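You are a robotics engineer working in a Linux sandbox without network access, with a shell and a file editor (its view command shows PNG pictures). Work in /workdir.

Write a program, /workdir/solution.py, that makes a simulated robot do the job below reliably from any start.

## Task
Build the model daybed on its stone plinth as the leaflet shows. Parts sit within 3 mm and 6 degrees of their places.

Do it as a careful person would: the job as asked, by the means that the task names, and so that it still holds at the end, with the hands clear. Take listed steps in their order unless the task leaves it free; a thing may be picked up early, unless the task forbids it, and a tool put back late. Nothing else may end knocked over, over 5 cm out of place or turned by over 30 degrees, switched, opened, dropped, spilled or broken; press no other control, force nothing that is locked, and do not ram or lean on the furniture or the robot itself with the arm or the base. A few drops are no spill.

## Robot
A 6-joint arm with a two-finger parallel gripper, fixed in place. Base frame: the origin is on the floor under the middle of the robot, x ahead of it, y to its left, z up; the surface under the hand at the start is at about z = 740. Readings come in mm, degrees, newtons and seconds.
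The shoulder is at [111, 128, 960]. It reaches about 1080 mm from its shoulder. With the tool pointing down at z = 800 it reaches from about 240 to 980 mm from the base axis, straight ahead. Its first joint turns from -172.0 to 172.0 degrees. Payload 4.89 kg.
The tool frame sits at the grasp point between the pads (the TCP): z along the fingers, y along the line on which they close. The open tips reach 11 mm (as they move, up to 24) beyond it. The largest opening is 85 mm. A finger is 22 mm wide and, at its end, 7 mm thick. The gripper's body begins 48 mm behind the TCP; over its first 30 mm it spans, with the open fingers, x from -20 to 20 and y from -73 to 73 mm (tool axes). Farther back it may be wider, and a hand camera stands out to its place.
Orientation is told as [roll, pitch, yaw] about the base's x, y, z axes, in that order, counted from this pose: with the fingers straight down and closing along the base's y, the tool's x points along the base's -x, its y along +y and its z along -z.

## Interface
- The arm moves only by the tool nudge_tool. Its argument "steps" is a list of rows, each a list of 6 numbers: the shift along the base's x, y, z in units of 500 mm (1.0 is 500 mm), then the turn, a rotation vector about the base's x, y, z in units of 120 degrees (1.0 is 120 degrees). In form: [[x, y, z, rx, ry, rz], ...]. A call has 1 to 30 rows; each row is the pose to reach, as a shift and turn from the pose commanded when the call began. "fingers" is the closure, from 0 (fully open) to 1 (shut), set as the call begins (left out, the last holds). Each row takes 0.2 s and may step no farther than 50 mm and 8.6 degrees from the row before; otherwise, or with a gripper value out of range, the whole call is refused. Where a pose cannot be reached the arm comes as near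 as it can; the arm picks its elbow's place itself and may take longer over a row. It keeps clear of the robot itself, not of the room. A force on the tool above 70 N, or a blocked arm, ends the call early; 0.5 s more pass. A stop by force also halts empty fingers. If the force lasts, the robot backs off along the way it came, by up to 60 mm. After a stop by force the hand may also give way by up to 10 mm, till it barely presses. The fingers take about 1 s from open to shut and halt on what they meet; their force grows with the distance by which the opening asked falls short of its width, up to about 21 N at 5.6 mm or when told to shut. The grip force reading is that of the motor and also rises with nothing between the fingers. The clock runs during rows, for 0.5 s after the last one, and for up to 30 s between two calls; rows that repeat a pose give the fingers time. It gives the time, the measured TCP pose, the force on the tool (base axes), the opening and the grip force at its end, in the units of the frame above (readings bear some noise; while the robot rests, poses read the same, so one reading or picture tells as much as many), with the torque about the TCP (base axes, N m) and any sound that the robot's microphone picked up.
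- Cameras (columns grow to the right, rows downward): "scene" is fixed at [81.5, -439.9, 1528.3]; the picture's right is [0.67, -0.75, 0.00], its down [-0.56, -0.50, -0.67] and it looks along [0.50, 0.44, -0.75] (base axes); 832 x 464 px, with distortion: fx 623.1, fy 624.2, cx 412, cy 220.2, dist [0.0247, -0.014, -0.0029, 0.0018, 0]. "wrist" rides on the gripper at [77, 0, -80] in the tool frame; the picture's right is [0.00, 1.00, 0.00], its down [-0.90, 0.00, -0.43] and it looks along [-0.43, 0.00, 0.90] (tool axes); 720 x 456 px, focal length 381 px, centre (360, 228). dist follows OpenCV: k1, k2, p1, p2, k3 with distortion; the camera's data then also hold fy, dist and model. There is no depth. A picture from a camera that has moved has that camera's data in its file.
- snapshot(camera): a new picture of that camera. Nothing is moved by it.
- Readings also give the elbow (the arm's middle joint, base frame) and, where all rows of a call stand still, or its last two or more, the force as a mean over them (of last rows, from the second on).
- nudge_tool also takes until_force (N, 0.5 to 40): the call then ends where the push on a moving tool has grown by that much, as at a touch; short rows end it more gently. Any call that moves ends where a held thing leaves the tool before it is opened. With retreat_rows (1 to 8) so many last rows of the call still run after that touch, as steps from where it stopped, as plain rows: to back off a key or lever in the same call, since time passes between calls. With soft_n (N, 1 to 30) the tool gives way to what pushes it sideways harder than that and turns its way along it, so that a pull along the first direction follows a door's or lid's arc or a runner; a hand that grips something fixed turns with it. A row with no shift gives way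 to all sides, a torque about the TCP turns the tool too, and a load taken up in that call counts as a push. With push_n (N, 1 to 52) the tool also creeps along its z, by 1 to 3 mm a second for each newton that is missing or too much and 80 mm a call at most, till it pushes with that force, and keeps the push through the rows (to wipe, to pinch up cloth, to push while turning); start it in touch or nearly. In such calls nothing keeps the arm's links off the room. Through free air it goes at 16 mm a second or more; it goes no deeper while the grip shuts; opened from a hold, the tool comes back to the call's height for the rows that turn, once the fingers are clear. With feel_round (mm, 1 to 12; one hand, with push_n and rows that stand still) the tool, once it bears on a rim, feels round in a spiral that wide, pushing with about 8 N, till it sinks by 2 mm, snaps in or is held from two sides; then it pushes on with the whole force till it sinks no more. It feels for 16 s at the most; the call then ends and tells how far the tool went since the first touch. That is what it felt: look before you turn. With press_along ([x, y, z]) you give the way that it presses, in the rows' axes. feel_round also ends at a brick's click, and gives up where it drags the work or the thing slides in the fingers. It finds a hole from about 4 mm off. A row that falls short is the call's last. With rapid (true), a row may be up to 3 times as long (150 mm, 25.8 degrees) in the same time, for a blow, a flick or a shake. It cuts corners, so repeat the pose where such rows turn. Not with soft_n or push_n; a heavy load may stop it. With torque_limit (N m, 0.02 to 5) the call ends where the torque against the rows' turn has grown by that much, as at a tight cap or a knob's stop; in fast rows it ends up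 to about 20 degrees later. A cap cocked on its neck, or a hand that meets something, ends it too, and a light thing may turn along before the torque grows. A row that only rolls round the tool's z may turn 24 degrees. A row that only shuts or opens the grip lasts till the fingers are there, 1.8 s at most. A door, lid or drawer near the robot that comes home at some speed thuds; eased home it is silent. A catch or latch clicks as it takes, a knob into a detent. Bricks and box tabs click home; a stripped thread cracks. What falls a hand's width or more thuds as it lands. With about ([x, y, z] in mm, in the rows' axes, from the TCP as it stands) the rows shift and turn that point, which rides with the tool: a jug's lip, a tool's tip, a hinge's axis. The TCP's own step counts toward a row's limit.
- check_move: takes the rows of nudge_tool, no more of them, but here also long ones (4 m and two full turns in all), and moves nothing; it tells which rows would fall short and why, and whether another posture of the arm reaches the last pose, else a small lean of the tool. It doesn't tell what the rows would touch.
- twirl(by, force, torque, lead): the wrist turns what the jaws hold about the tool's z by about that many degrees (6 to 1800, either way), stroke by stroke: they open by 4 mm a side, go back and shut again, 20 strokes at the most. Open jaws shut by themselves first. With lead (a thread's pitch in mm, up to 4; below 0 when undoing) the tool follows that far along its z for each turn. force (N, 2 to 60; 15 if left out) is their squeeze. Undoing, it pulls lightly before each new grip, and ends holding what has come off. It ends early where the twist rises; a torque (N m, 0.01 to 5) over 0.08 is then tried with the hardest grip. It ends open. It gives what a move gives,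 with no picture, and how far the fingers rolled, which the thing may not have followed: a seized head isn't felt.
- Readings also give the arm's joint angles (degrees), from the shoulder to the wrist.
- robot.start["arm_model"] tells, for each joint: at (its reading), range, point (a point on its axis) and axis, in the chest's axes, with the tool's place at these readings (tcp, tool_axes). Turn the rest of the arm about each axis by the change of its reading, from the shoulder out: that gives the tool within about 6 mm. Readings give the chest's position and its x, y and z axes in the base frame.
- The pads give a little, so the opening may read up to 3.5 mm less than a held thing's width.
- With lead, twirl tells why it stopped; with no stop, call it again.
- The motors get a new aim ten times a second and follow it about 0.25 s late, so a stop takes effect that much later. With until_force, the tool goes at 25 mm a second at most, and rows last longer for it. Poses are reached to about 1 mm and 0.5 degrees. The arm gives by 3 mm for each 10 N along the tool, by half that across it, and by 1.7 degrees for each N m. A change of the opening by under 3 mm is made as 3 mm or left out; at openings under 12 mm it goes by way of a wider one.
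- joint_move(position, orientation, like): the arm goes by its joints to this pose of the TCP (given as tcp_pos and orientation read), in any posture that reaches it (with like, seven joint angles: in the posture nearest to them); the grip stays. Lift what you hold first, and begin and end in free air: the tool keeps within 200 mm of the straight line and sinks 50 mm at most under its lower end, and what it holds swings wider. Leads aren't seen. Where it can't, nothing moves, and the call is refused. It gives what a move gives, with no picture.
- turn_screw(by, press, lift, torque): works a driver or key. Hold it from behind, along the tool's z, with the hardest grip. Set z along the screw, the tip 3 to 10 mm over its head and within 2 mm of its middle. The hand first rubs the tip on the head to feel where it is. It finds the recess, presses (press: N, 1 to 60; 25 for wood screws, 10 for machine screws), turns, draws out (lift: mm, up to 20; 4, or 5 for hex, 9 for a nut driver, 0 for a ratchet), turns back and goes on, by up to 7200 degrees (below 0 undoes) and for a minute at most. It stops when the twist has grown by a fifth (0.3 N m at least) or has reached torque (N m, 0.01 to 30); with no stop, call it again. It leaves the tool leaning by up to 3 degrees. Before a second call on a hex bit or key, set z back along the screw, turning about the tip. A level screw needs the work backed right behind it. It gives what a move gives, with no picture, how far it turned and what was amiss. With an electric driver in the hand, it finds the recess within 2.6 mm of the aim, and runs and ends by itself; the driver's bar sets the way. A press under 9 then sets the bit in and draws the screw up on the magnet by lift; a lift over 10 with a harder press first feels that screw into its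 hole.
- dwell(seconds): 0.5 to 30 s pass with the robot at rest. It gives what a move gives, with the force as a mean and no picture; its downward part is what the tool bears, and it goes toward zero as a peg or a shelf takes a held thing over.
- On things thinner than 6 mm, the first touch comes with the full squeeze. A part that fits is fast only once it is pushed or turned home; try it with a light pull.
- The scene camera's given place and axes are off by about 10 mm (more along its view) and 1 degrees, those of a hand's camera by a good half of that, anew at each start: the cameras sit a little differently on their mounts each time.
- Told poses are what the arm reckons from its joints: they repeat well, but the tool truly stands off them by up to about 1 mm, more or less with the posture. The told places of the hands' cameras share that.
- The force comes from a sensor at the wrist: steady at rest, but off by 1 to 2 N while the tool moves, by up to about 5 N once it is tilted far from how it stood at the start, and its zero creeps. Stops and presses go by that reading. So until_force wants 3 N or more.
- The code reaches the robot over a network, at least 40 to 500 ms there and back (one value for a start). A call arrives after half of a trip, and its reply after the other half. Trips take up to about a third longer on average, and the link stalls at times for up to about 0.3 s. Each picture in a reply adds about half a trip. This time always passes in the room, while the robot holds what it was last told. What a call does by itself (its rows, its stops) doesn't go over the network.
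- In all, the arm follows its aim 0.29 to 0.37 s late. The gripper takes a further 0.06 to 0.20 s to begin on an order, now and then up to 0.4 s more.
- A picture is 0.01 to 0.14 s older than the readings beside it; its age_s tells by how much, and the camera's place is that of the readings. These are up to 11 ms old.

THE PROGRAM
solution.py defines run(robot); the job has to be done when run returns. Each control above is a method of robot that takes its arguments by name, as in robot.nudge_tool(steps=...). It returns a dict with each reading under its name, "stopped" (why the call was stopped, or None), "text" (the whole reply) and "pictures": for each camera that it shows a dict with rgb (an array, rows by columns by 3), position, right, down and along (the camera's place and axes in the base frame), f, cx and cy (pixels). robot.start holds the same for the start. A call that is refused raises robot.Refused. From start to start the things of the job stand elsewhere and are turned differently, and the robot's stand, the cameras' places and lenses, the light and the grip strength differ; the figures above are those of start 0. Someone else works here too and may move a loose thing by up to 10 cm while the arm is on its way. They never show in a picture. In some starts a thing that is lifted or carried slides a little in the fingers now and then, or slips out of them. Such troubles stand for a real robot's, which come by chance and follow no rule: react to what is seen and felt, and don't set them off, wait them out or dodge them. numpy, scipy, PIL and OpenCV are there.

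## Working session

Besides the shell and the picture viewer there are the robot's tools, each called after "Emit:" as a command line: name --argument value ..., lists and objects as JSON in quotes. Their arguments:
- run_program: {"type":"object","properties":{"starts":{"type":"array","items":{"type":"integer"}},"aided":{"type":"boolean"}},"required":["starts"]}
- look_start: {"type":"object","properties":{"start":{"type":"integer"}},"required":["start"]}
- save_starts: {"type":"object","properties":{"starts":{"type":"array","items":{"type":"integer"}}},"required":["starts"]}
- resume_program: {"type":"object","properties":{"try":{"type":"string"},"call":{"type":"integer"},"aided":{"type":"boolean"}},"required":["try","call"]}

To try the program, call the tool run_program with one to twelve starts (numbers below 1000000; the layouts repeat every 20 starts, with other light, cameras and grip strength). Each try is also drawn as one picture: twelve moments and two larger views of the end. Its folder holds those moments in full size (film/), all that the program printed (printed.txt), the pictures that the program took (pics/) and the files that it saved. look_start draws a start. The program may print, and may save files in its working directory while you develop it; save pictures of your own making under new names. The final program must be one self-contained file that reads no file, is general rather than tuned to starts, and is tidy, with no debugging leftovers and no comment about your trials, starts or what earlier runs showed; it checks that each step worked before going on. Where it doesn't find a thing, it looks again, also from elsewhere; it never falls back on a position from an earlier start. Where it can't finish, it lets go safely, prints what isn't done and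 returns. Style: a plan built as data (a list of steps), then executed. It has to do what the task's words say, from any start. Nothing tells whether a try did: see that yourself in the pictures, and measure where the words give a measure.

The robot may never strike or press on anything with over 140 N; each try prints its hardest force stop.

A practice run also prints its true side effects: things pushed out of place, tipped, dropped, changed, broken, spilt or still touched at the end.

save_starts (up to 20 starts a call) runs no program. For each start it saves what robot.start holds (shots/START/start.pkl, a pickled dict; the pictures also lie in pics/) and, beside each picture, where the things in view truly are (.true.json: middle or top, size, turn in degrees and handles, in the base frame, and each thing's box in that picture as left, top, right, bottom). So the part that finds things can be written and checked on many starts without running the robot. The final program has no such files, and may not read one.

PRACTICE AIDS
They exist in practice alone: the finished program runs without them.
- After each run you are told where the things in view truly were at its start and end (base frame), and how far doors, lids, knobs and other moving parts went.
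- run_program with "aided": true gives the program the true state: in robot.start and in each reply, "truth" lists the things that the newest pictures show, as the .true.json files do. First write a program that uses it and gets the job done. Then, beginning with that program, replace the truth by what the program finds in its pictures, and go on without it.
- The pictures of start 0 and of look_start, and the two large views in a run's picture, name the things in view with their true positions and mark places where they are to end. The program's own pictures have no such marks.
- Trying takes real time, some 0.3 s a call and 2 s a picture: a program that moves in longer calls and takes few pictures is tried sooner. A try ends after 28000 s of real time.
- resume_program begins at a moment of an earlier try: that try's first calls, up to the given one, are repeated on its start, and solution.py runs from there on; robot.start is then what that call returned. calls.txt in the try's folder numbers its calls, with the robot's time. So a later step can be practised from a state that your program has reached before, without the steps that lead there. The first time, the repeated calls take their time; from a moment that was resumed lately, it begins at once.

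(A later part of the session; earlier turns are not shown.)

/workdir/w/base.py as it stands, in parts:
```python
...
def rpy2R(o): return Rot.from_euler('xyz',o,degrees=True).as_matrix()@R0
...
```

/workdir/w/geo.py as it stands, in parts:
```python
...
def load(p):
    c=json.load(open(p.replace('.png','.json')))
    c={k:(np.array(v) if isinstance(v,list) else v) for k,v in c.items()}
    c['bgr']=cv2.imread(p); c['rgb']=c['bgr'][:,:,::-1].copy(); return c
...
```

Emit:
run_program --starts '[0]'

```text
start 0: the program ran to its end; ended at 286 s after 183 calls; force stops 0; side effects: none; picture: runs/007_start0/film.png
truly, at the start (base frame, mm): stone plinth middle [574.0, 81.0, 748.0], turned -91.0 degrees; model leg middle [697.0, -79.0, 770.0], turned 59.0 degrees; model leg middle [596.0, -344.0, 770.0], turned -73.0 degrees; model leg middle [818.0, -234.0, 770.0], turned -10.0 degrees; model leg middle [423.0, 185.0, 770.0], turned -143.0 degrees; short apron middle [561.0, -242.0, 751.0], turned -1.0 degrees; long apron middle [700.0, 83.0, 756.0], turned -90.0 degrees; short apron middle [815.0, -142.0, 761.0], turned -90.0 degrees; long apron middle [750.0, 83.0, 756.0], turned -90.0 degrees; seat frame middle [604.0, 307.0, 746.0], turned -5.0 degrees; yellow model pad middle [653.0, 415.0, 746.0], turned 3.0 degrees; red model pad middle [608.0, 500.0, 746.0], turned 1.0 degrees; model backrest middle [805.0, 83.0, 764.0], turned -90.0 degrees; model armrest middle [555.0, -166.0, 760.0], turned 0.0 degrees; model armrest middle [555.0, -212.0, 760.0], turned 0.0 degrees; model bolster middle [676.0, -182.0, 747.0], turned -48.0 degrees
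truly, at the end (base frame, mm): stone plinth middle [574.0, 81.0, 748.0], turned -91.0 degrees; model leg middle [697.0, -79.0, 770.0], turned 59.0 degrees; model leg middle [596.0, -344.0, 770.0], turned -73.0 degrees; model leg middle [818.0, -234.0, 770.0], turned -10.0 degrees; model leg middle [423.0, 185.0, 770.0], turned -143.0 degrees; short apron middle [561.0, -242.0, 751.0], turned -1.0 degrees; short apron middle [815.0, -142.0, 761.0], turned -90.0 degrees; seat frame middle [604.0, 307.0, 746.0], turned -5.0 degrees; red model pad middle [608.0, 500.0, 746.0], turned 1.0 degrees; model backrest middle [805.0, 83.0, 764.0], turned -90.0 degrees; model armrest middle [555.0, -166.0, 760.0], turned 0.0 degrees; model armrest middle [555.0, -212.0, 760.0], turned 0.0 degrees; model bolster middle [676.0, -182.0, 747.0], turned -48.0 degrees; model cushion middle [655.0, -274.0, 747.0], turned 158.0 degrees; model bolster middle [454.0, -273.0, 747.0], turned 123.0 degrees; model cushion middle [730.0, -262.0, 747.0], turned 15.0 degrees
.1, 0.2]
[0.25, 0, 0] [0.  0.3 0.5] [-0.1  0.  -0.2] None 67.4 85.3 [-0.1, -0.2, 0.9]
[-0.25, 0, 0] [0.25 0.3  0.5 ] [-0.1  0.  -0.2] None 68.5 85.3 [0.1, -0.2, 0.9]
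[-0.25, 0, 0] [0.5 0.3 0.5] [-0.1  0.  -0.2] None 69.8 85.3 [0.1, -0.1, 0.9]
[-0.25, 0, 0] [ 0.05 -0.7   0.5 ] [-0.1  0.  -0.2] None 71.0 85.3 [0.2, -0.4, 0.5]
[-0.25, 0, 0] [ 0.4 -0.7  0.5] [-0.1  0.  -0.2] None 72.2 85.3 [0.2, -0.4, 0.1]
[-0.25, 0, 0] [0.05 0.2  0.5 ] [-0.1  0.  -0.2] None 73.4 85.3 [0.6, -0.4, 1.0]
[-0.25, 0, 0] [0.3 0.2 0.6] [-0.1  0.  -0.2] None 74.5 85.3 [0.6, -0.4, 1.0]
[0, 0.25, 0] [ 0.3  -0.05  0.6 ] [-0.1  0.  -0.2] None 75.8 85.3 [0.6, -0.4, 1.1]
[0, 0.25, 0] [ 0.3 -0.3  0.6] [-0.1  0.  -0.2] None 76.9 85.3 [0.6, -0.4, 1.0]
[0, 0.25, 0] [ 0.3  -0.65  0.6 ] [-0.1  0.  -0.2] None 78.0 85.3 [0.6, -0.3, 1.0]
[0, 0.25, 0] [ 0.3 -0.9  0.6] [-0.1  0.  -0.2] None 79.2 85.3 [0.6, -0.5, 1.0]
[0, 0.25, 0] [ 0.3  -1.05  0.6 ] [-0.1  0.  -0.2] None 80.3 85.3 [0.6, -0.3, 0.9]
[0, -0.25, 0] [ 0.3 -0.8  0.6] [-0.1  0.  -0.2] None 81.6 85.3 [0.4, -0.2, 1.0]
[0, -0.25, 0] [ 0.3  -0.55  0.6 ] [-0.1  0.  -0.2] None 82.9 85.3 [0.7, -0.4, 0.9]
[0, -0.25, 0] [ 0.3 -0.3  0.6] [-0.1  0.  -0.2] None 84.0 85.3 [0.6, -0.4, 1.1]
[0, -0.25, 0] [ 0.3  -0.05  0.6 ] [-0.1  0.  -0.2] None 85.3 85.3 [0.7, -0.3, 1.1]
[0, -0.25, 0] [0.3 0.2 0.6] [-0.1  0.  -0.2] None 86.5 85.3 [0.3, -0.4, 0.8]
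[0, 0, -10] [ 0.1  0.  -0.1] [-0.1  0.  -0.2] None 87.7 85.3 [0.4, -0.5, 0.6]
[0, 0, 10] [0.3 0.  0.4] [-0.1 -0.1 -0.2] None 88.9 85.3 [0.3, -0.5, -0.1]
[0, 0, -10] [ 0.1  0.1 -0.1] [-0.1  0.  -0.2] None 90.1 85.3 [1.0, -0.8, 0.4]
[0, 0, 10] [0.1 0.  0.6] [-0.1 -0.1 -0.2] None 91.3 85.3 [-0.2, -0.5, 0.0]
[0, 0, 0] [0.  0.  0.3] [-0.1  0.  -0.2] None 92.5 85.3 [0.1, -0.5, 0.2]
[0, 0, 0] [0.  0.  0.3] [-0.1  0.  -0.2] None 93.7 85.3 [0.0, -0.4, 0.0]
slow down [-0.1  0.2  0.5] [-0.1  0.  -0.2] None 95.9 85.3 [0.1, -0.5, 0.7]
up [-0.2  0.4  0.3] [-0.1 -0.1 -0.2] None 97.1 85.3 [-0.3, -0.9, 0.3]
slow down [-0.2  0.2  0.5] [-0.1  0.  -0.2] None 99.3 85.3 [0.2, 0.2, 0.9]
up [0.  0.  0.4] [-0.1 -0.1 -0.2] None 100.6 85.3 [1.0, 0.1, 0.5]
slow down [ 0.  -0.4  0.4] [-0.1  0.  -0.2] None 102.8 85.3 [0.6, -0.2, 1.2]
up [ 0.2 -0.6 -0.1] [-0.1 -0.1 -0.2] None 104.0 85.3 [-0.2, -0.7, 0.1]
slow down [ 0.  -0.6  0.1] [-0.1  0.  -0.2] None 106.2 85.3 [0.5, -0.4, 0.5]
up [-0.1 -0.6  0. ] [-0.1 -0.1 -0.2] None 107.3 85.3 [0.7, -1.2, 0.2]
end [-5.0000e-02 -3.0000e-02  1.5533e+02] [ 0.15  0.04 -0.06] None 285.4 85.3 [-0.4, 1.2, -0.1]
```

```bash
cd /workdir; head -12 runs/007_start0/printed.txt
```

```text
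c [-0.4 -0.1  0.1] [-0.1 -0.   0.1] None 2.0 85.3 [0.4, -1.1, 0.7]
cal [0.3 0.2 0.1] [-0.1  0.  -0.2] None 58.7 85.3 [-0.2, 0.5, 0.2]
small [0.1 0.2 0.8] [-0.1 -0.1 -0.2] None 60.3 85.3 [0.9, -0.6, 0.1]
[0.25, 0, 0] [-0.25  0.2   0.5 ] [-0.1  0.  -0.2] None 61.5 85.3 [1.0, -0.7, 0.1]
[0.25, 0, 0] [-0.5  0.2  0.5] [-0.1  0.  -0.2] None 62.7 85.3 [1.0, -0.6, 0.0]
[0.25, 0, 0] [ 0.15 -0.7   0.3 ] [-0.1  0.  -0.2] None 63.8 85.3 [0.5, -0.1, 0.2]
[0.25, 0, 0] [-0.2 -0.7  0.3] [-0.1  0.  -0.2] None 65.0 85.3 [0.5, 0.1, 0.0]
[0.25, 0, 0] [-0.45 -0.7   0.3 ] [-0.1  0.  -0.2] None 66.2 85.3 [0.5, 0.1, 0.2]
[0.25, 0, 0] [0.  0.3 0.5] [-0.1  0.  -0.2] None 67.4 85.3 [-0.1, -0.2, 0.9]
[-0.25, 0, 0] [0.25 0.3  0.5 ] [-0.1  0.  -0.2] None 68.5 85.3 [0.1, -0.2, 0.9]
[-0.25, 0, 0] [0.5 0.3 0.5] [-0.1  0.  -0.2] None 69.8 85.3 [0.1, -0.1, 0.9]
[-0.25, 0, 0] [ 0.05 -0.7   0.5 ] [-0.1  0.  -0.2] None 71.0 85.3 [0.2, -0.4, 0.5]
```

```bash
cd /workdir; python3 - <<'E'
import pickle,cv2,numpy as np
L=pickle.load(open('runs/007_start0/log.pkl','rb'))
for i,(t,r,p) in enumerate(L[17:]): print(i+17,t,r['tcp_pos'],r['orientation'],r['joint angles'])
g=lambda im:(255*(im/255.)**0.7).astype(np.uint8)
ims=[cv2.resize(g(p['rgb'][::-1,::-1,::-1]),None,fx=.5,fy=.5,interpolation=cv2.INTER_AREA) for t,r,p in L[17:]]
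while len(ims)%4: ims.append(ims[-1]*0)
cv2.imwrite('w/a.png',np.vstack([np.hstack(ims[i:i+4]) for i in range(0,len(ims),4)]))
E
```

```text
17 leg [413.4, 177.4, 913.3] [0.1, -39.4, 36.9] [-12.8, -15.6, 0.0, 159.2, 171.5, 61.0, -42.3]
18 leg [415.7, 194.0, 913.4] [0.0, -39.5, -53.1] [31.3, 3.8, 0.0, 134.3, 142.8, 129.2, 82.7]
19 leg [416.3, 185.3, 925.3] [0.1, -19.6, -8.2] [12.2, -11.0, 0.0, 141.7, 149.2, 96.7, 19.3]
20 table [414.5, -14.5, 965.5] [-0.2, -39.5, 0.1] [-45.7, -43.3, 0.0, 158.5, 145.3, 63.1, -38.3]
21 table [429.7, 3.8, 967.9] [0.2, -34.5, -60.3] [-2.2, -15.0, 0.0, 142.3, 147.5, 118.6, 52.8]
22 table [442.5, 1.6, 969.0] [-0.1, -29.6, -100.1] [-2.1, -5.4, 0.0, 125.3, 115.2, 119.2, 99.2]
23 table [443.8, -16.4, 988.5] [0.0, 0.6, -20.0] [-22.8, -14.0, 0.0, 125.1, 110.4, 90.1, -2.9]
24 frame [605.6, 325.7, 1005.5] [0.1, 15.5, 84.9] [23.8, 25.4, 0.0, 78.2, 95.8, 103.5, -60.2]
25 frame [557.2, 306.8, 1017.6] [-0.2, -14.4, 0.2] [20.6, 7.9, 0.0, 105.0, 126.4, 95.2, 19.8]
26 frame [633.5, 271.3, 1017.8] [0.0, -14.6, 129.9] [8.3, 21.8, 0.0, 81.4, 95.4, 77.6, -122.5]
27 arm [554.9, -175.4, 974.9] [0.2, -29.7, -90.2] [-22.0, 7.5, 0.0, 116.2, 135.8, 117.3, 65.2]
28 arm [524.8, -199.6, 972.1] [0.1, -34.4, 0.1] [-51.8, -4.5, 0.0, 134.3, 152.6, 63.5, -46.5]
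29 arm [549.5, -194.3, 979.3] [0.1, -14.5, -45.3] [-35.3, 2.1, 0.0, 117.9, 134.3, 92.3, 9.7]
30 arm [555.5, -203.7, 1006.6] [0.0, 0.2, 89.9] [-36.8, 6.7, 0.0, 103.2, 110.0, 90.2, -126.6]
31 sapron [794.1, -142.0, 968.4] [-0.1, -34.4, 0.2] [-26.0, 26.8, 0.0, 97.9, 156.4, 75.7, -22.0]
32 sapron [800.0, -153.9, 977.7] [0.0, -24.6, 40.0] [-29.3, 31.2, 0.0, 79.9, 120.4, 67.0, -67.5]
33 sapron [819.4, -142.0, 989.0] [0.1, 0.7, 0.1] [-20.5, 40.4, 0.0, 57.2, 96.9, 90.1, -20.6]
34 lapron [684.1, 83.0, 988.8] [0.0, -34.4, 0.1] [-6.1, 11.7, 0.0, 116.7, 162.7, 86.6, -5.1]
35 lapron [718.9, 83.5, 1043.7] [0.1, 0.6, 0.0] [-4.4, 23.0, 0.0, 76.4, 98.9, 90.0, -4.4]
36 lapron [708.6, 28.3, 1029.0] [0.0, -19.6, 59.9] [-16.7, 16.6, 0.0, 91.0, 112.3, 71.0, -75.8]
37 bolster [674.7, -219.9, 978.0] [0.3, 0.3, 0.0] [-31.5, 23.6, 0.0, 85.5, 108.7, 89.9, -31.5]
38 bolster [649.3, -202.7, 973.8] [0.1, -24.4, -40.1] [-29.8, 13.4, 0.0, 110.8, 148.2, 94.1, 9.5]
```

View /workdir/w/a.png

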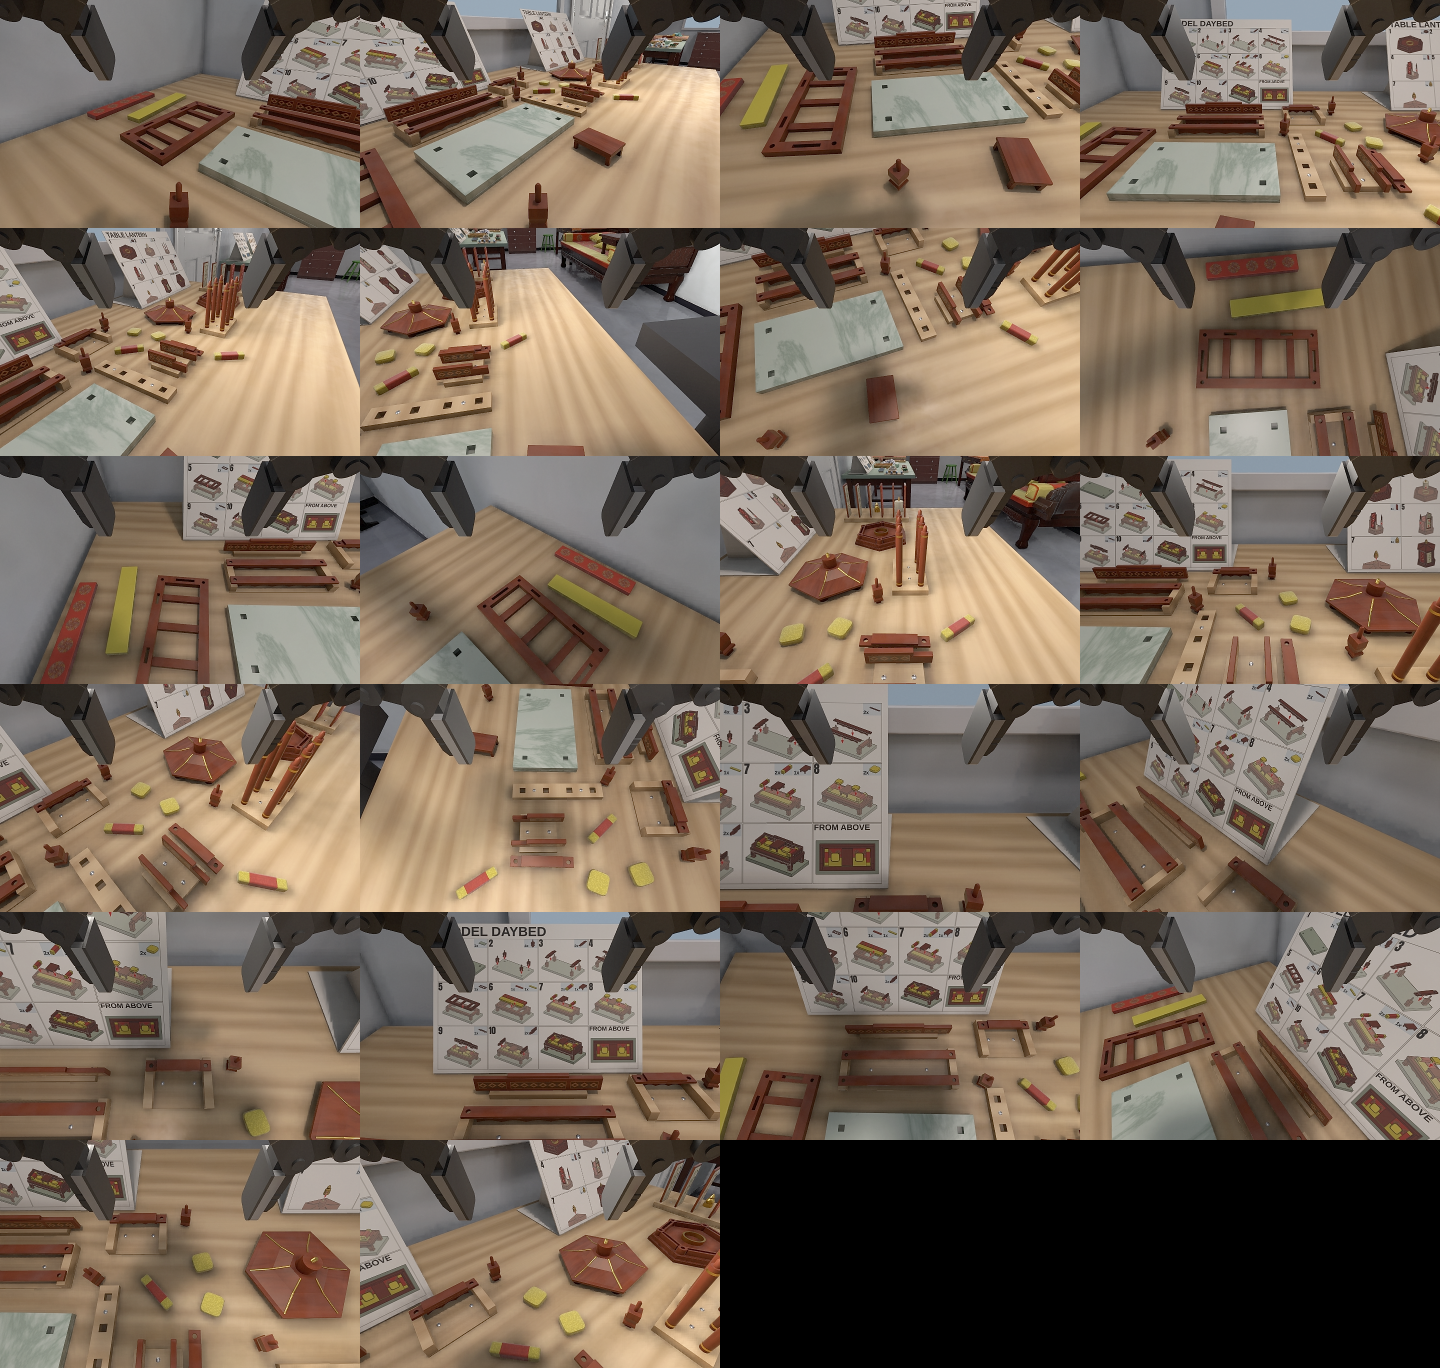

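```bash
cd /workdir; python3 - <<'E'
import pickle,cv2,numpy as np
out=[];hs=[]
for s in range(20):
    d=pickle.load(open(f'shots/{s}/start.pkl','rb'))
    rgb=d['pictures']['wrist']['rgb']
    f=cv2.GaussianBlur(rgb.astype(np.float32),(0,0),0.8)+4
    a=np.log(f[...,0]/f[...,1]); b=np.log(f[...,1]/f[...,2])
    H=np.histogram2d(b.ravel(),a.ravel(),bins=(200,200),range=((-.3,1.7),(-.4,1.6)))[0]
    H=cv2.applyColorMap((np.clip(np.log1p(H)/8,0,1)*255).astype(np.uint8)[::-1],cv2.COLORMAP_INFERNO)
    cv2.line(H,(40,0),(40,199),(90,90,90));cv2.line(H,(0,169),(199,169),(90,90,90))
    im=cv2.resize(rgb[:,:,::-1],(316,200),interpolation=cv2.INTER_AREA)
    cv2.putText(im,str(s),(5,20),0,.7,(0,255,0),2)
    out.append(np.hstack([im,H]))
out.append(out[0]*0)
cv2.imwrite('w/a.png',np.vstack([np.hstack(out[i:i+3]) for i in range(0,21,3)]))
E
```

```text
(no output)
```

View /workdir/w/a.png

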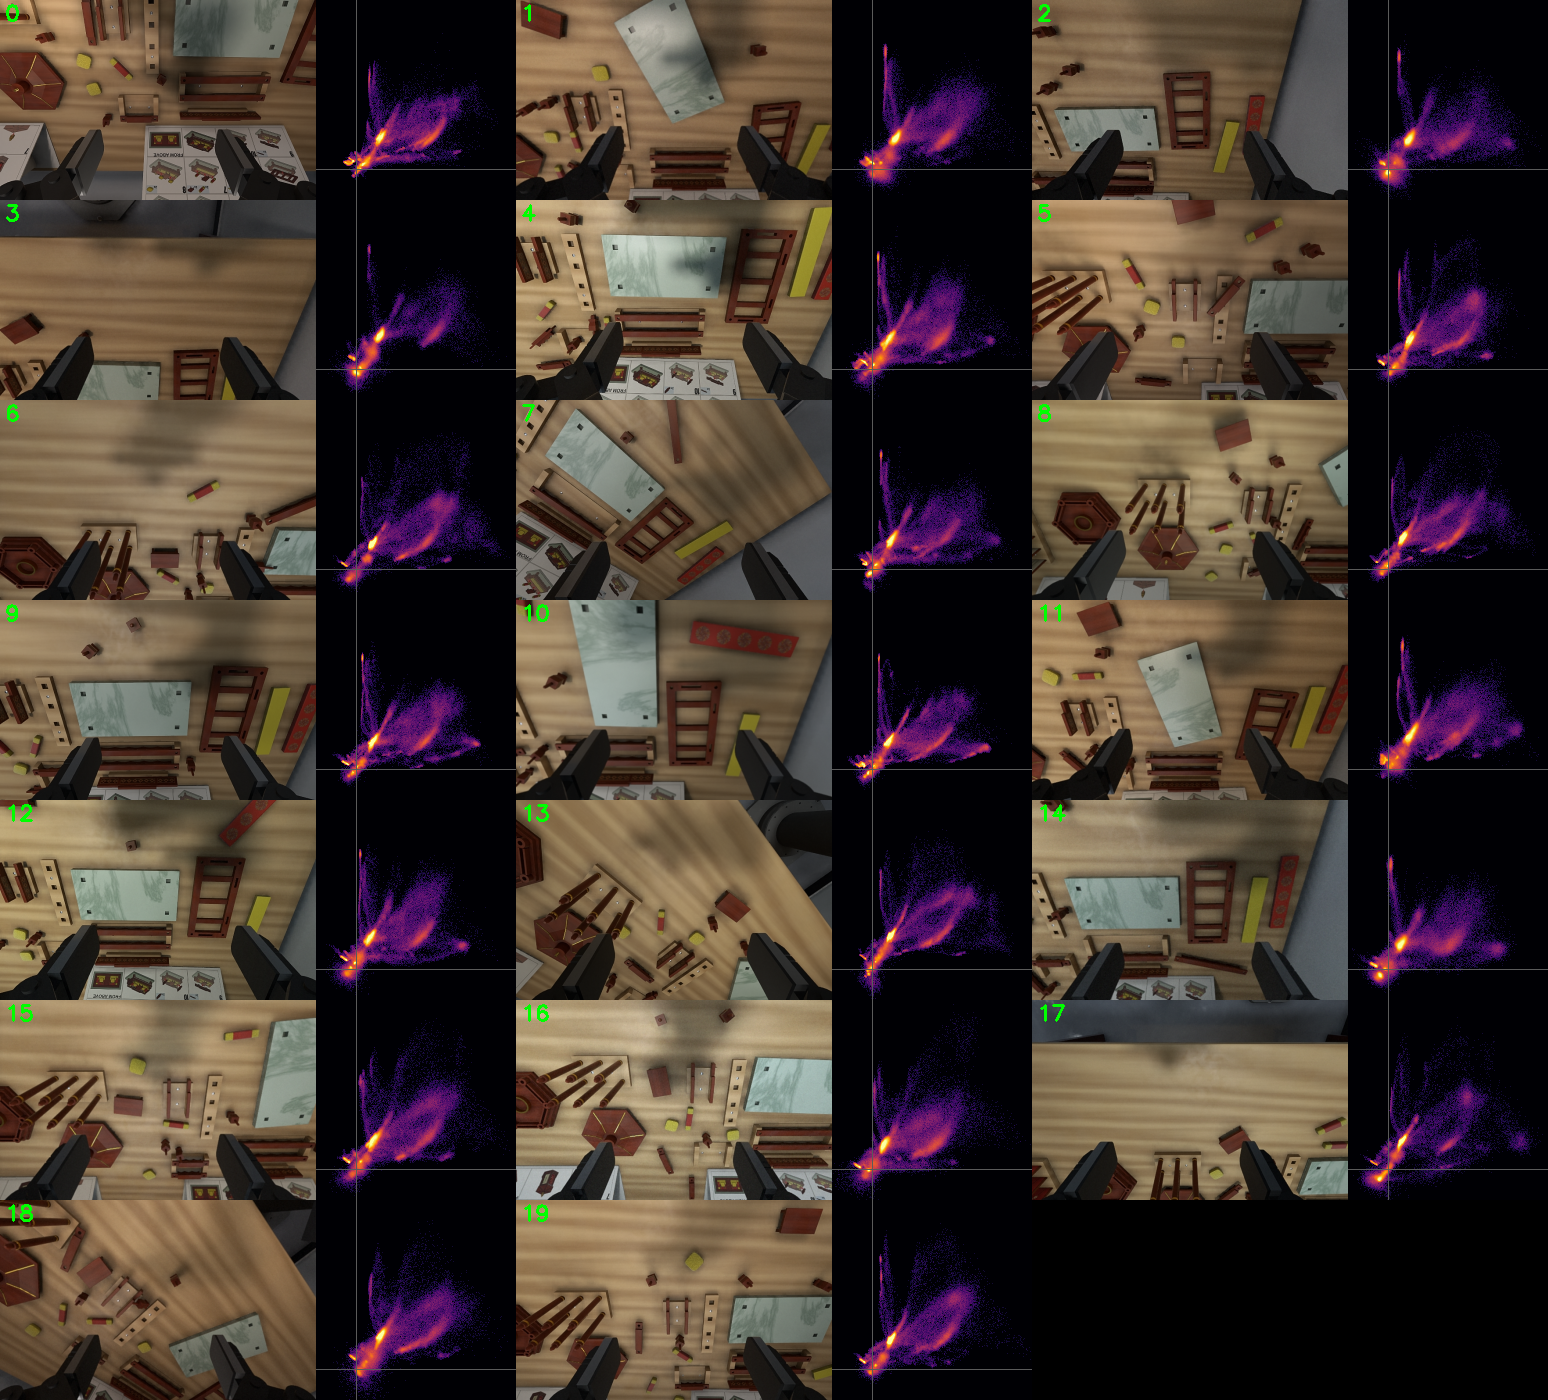

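```bash
cd /workdir; python3 - <<'E'
import pickle,numpy as np,sys
sys.path.insert(0,'w')
from base import *
np.set_printoptions(precision=2,suppress=True)
def m(r,p):
    R=rpy2R(r['orientation']); C=np.array([p['right'],p['down'],p['along']]).T
    return np.r_[R.T@(p['position']-r['tcp_pos']),Rot.from_matrix(R.T@C).as_euler('xyz',degrees=True),p['age_s']]
for s in range(0,20,2):
    d=pickle.load(open(f'shots/{s}/start.pkl','rb')); print(s,m(d,d['pictures']['wrist']))
L=pickle.load(open('runs/007_start0/log.pkl','rb'))
for t,r,p in L[:24:2]: print(t,m(r,p))
E
```

```text
0 [ 76.3   -0.37 -78.2  -25.47  -0.09  90.08   0.05]
2 [ 76.4    0.2  -78.2  -25.4    0.01  90.     0.02]
4 [ 77.5    0.5  -78.1  -25.4   -0.06  89.92   0.08]
6 [ 76.2   -0.1  -78.5  -25.52  -0.01  89.99   0.03]
8 [ 77.3    0.6  -78.4  -25.45  -0.12  90.01   0.02]
10 [ 77.26   0.16 -78.43 -25.46   0.04  89.92   0.05]
12 [ 76.56   0.6  -77.83 -25.52  -0.05  90.01   0.02]
14 [ 77.5   -0.5  -78.   -25.5   -0.02  89.95   0.04]
16 [ 77.7    0.2  -78.6  -25.54  -0.08  90.01   0.1 ]
18 [ 76.7   -0.2  -76.6  -25.52  -0.05  89.95   0.04]
cal [ 76.7   -0.27 -78.1  -25.48  -0.09  90.07   0.02]
cal [ 77.74   0.3  -77.97 -25.38   0.04  90.17   0.03]
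cal [ 77.53  -0.54 -77.97 -25.38   0.04  89.96   0.05]
cal [ 76.01  -0.62 -78.2  -25.49  -0.06  89.95   0.04]
cal [ 76.74   0.55 -77.87 -25.56   0.04  89.96   0.04]
cal [ 77.    -0.42 -77.65 -25.4   -0.11  90.     0.05]
cal [ 77.76  -0.55 -78.51 -25.29   0.01  90.02   0.05]
cal [ 75.74  -0.24 -78.66 -25.54   0.01  89.95   0.02]
cal [ 76.4   -0.5  -78.   -25.5   -0.08  90.01   0.03]
leg [ 77.26   0.08 -78.2  -25.51  -0.09  89.95   0.03]
table [ 77.65  -0.38 -78.27 -25.43  -0.14  90.02   0.05]
table [ 77.09   0.61 -78.64 -25.45   0.07  90.04   0.03]
```

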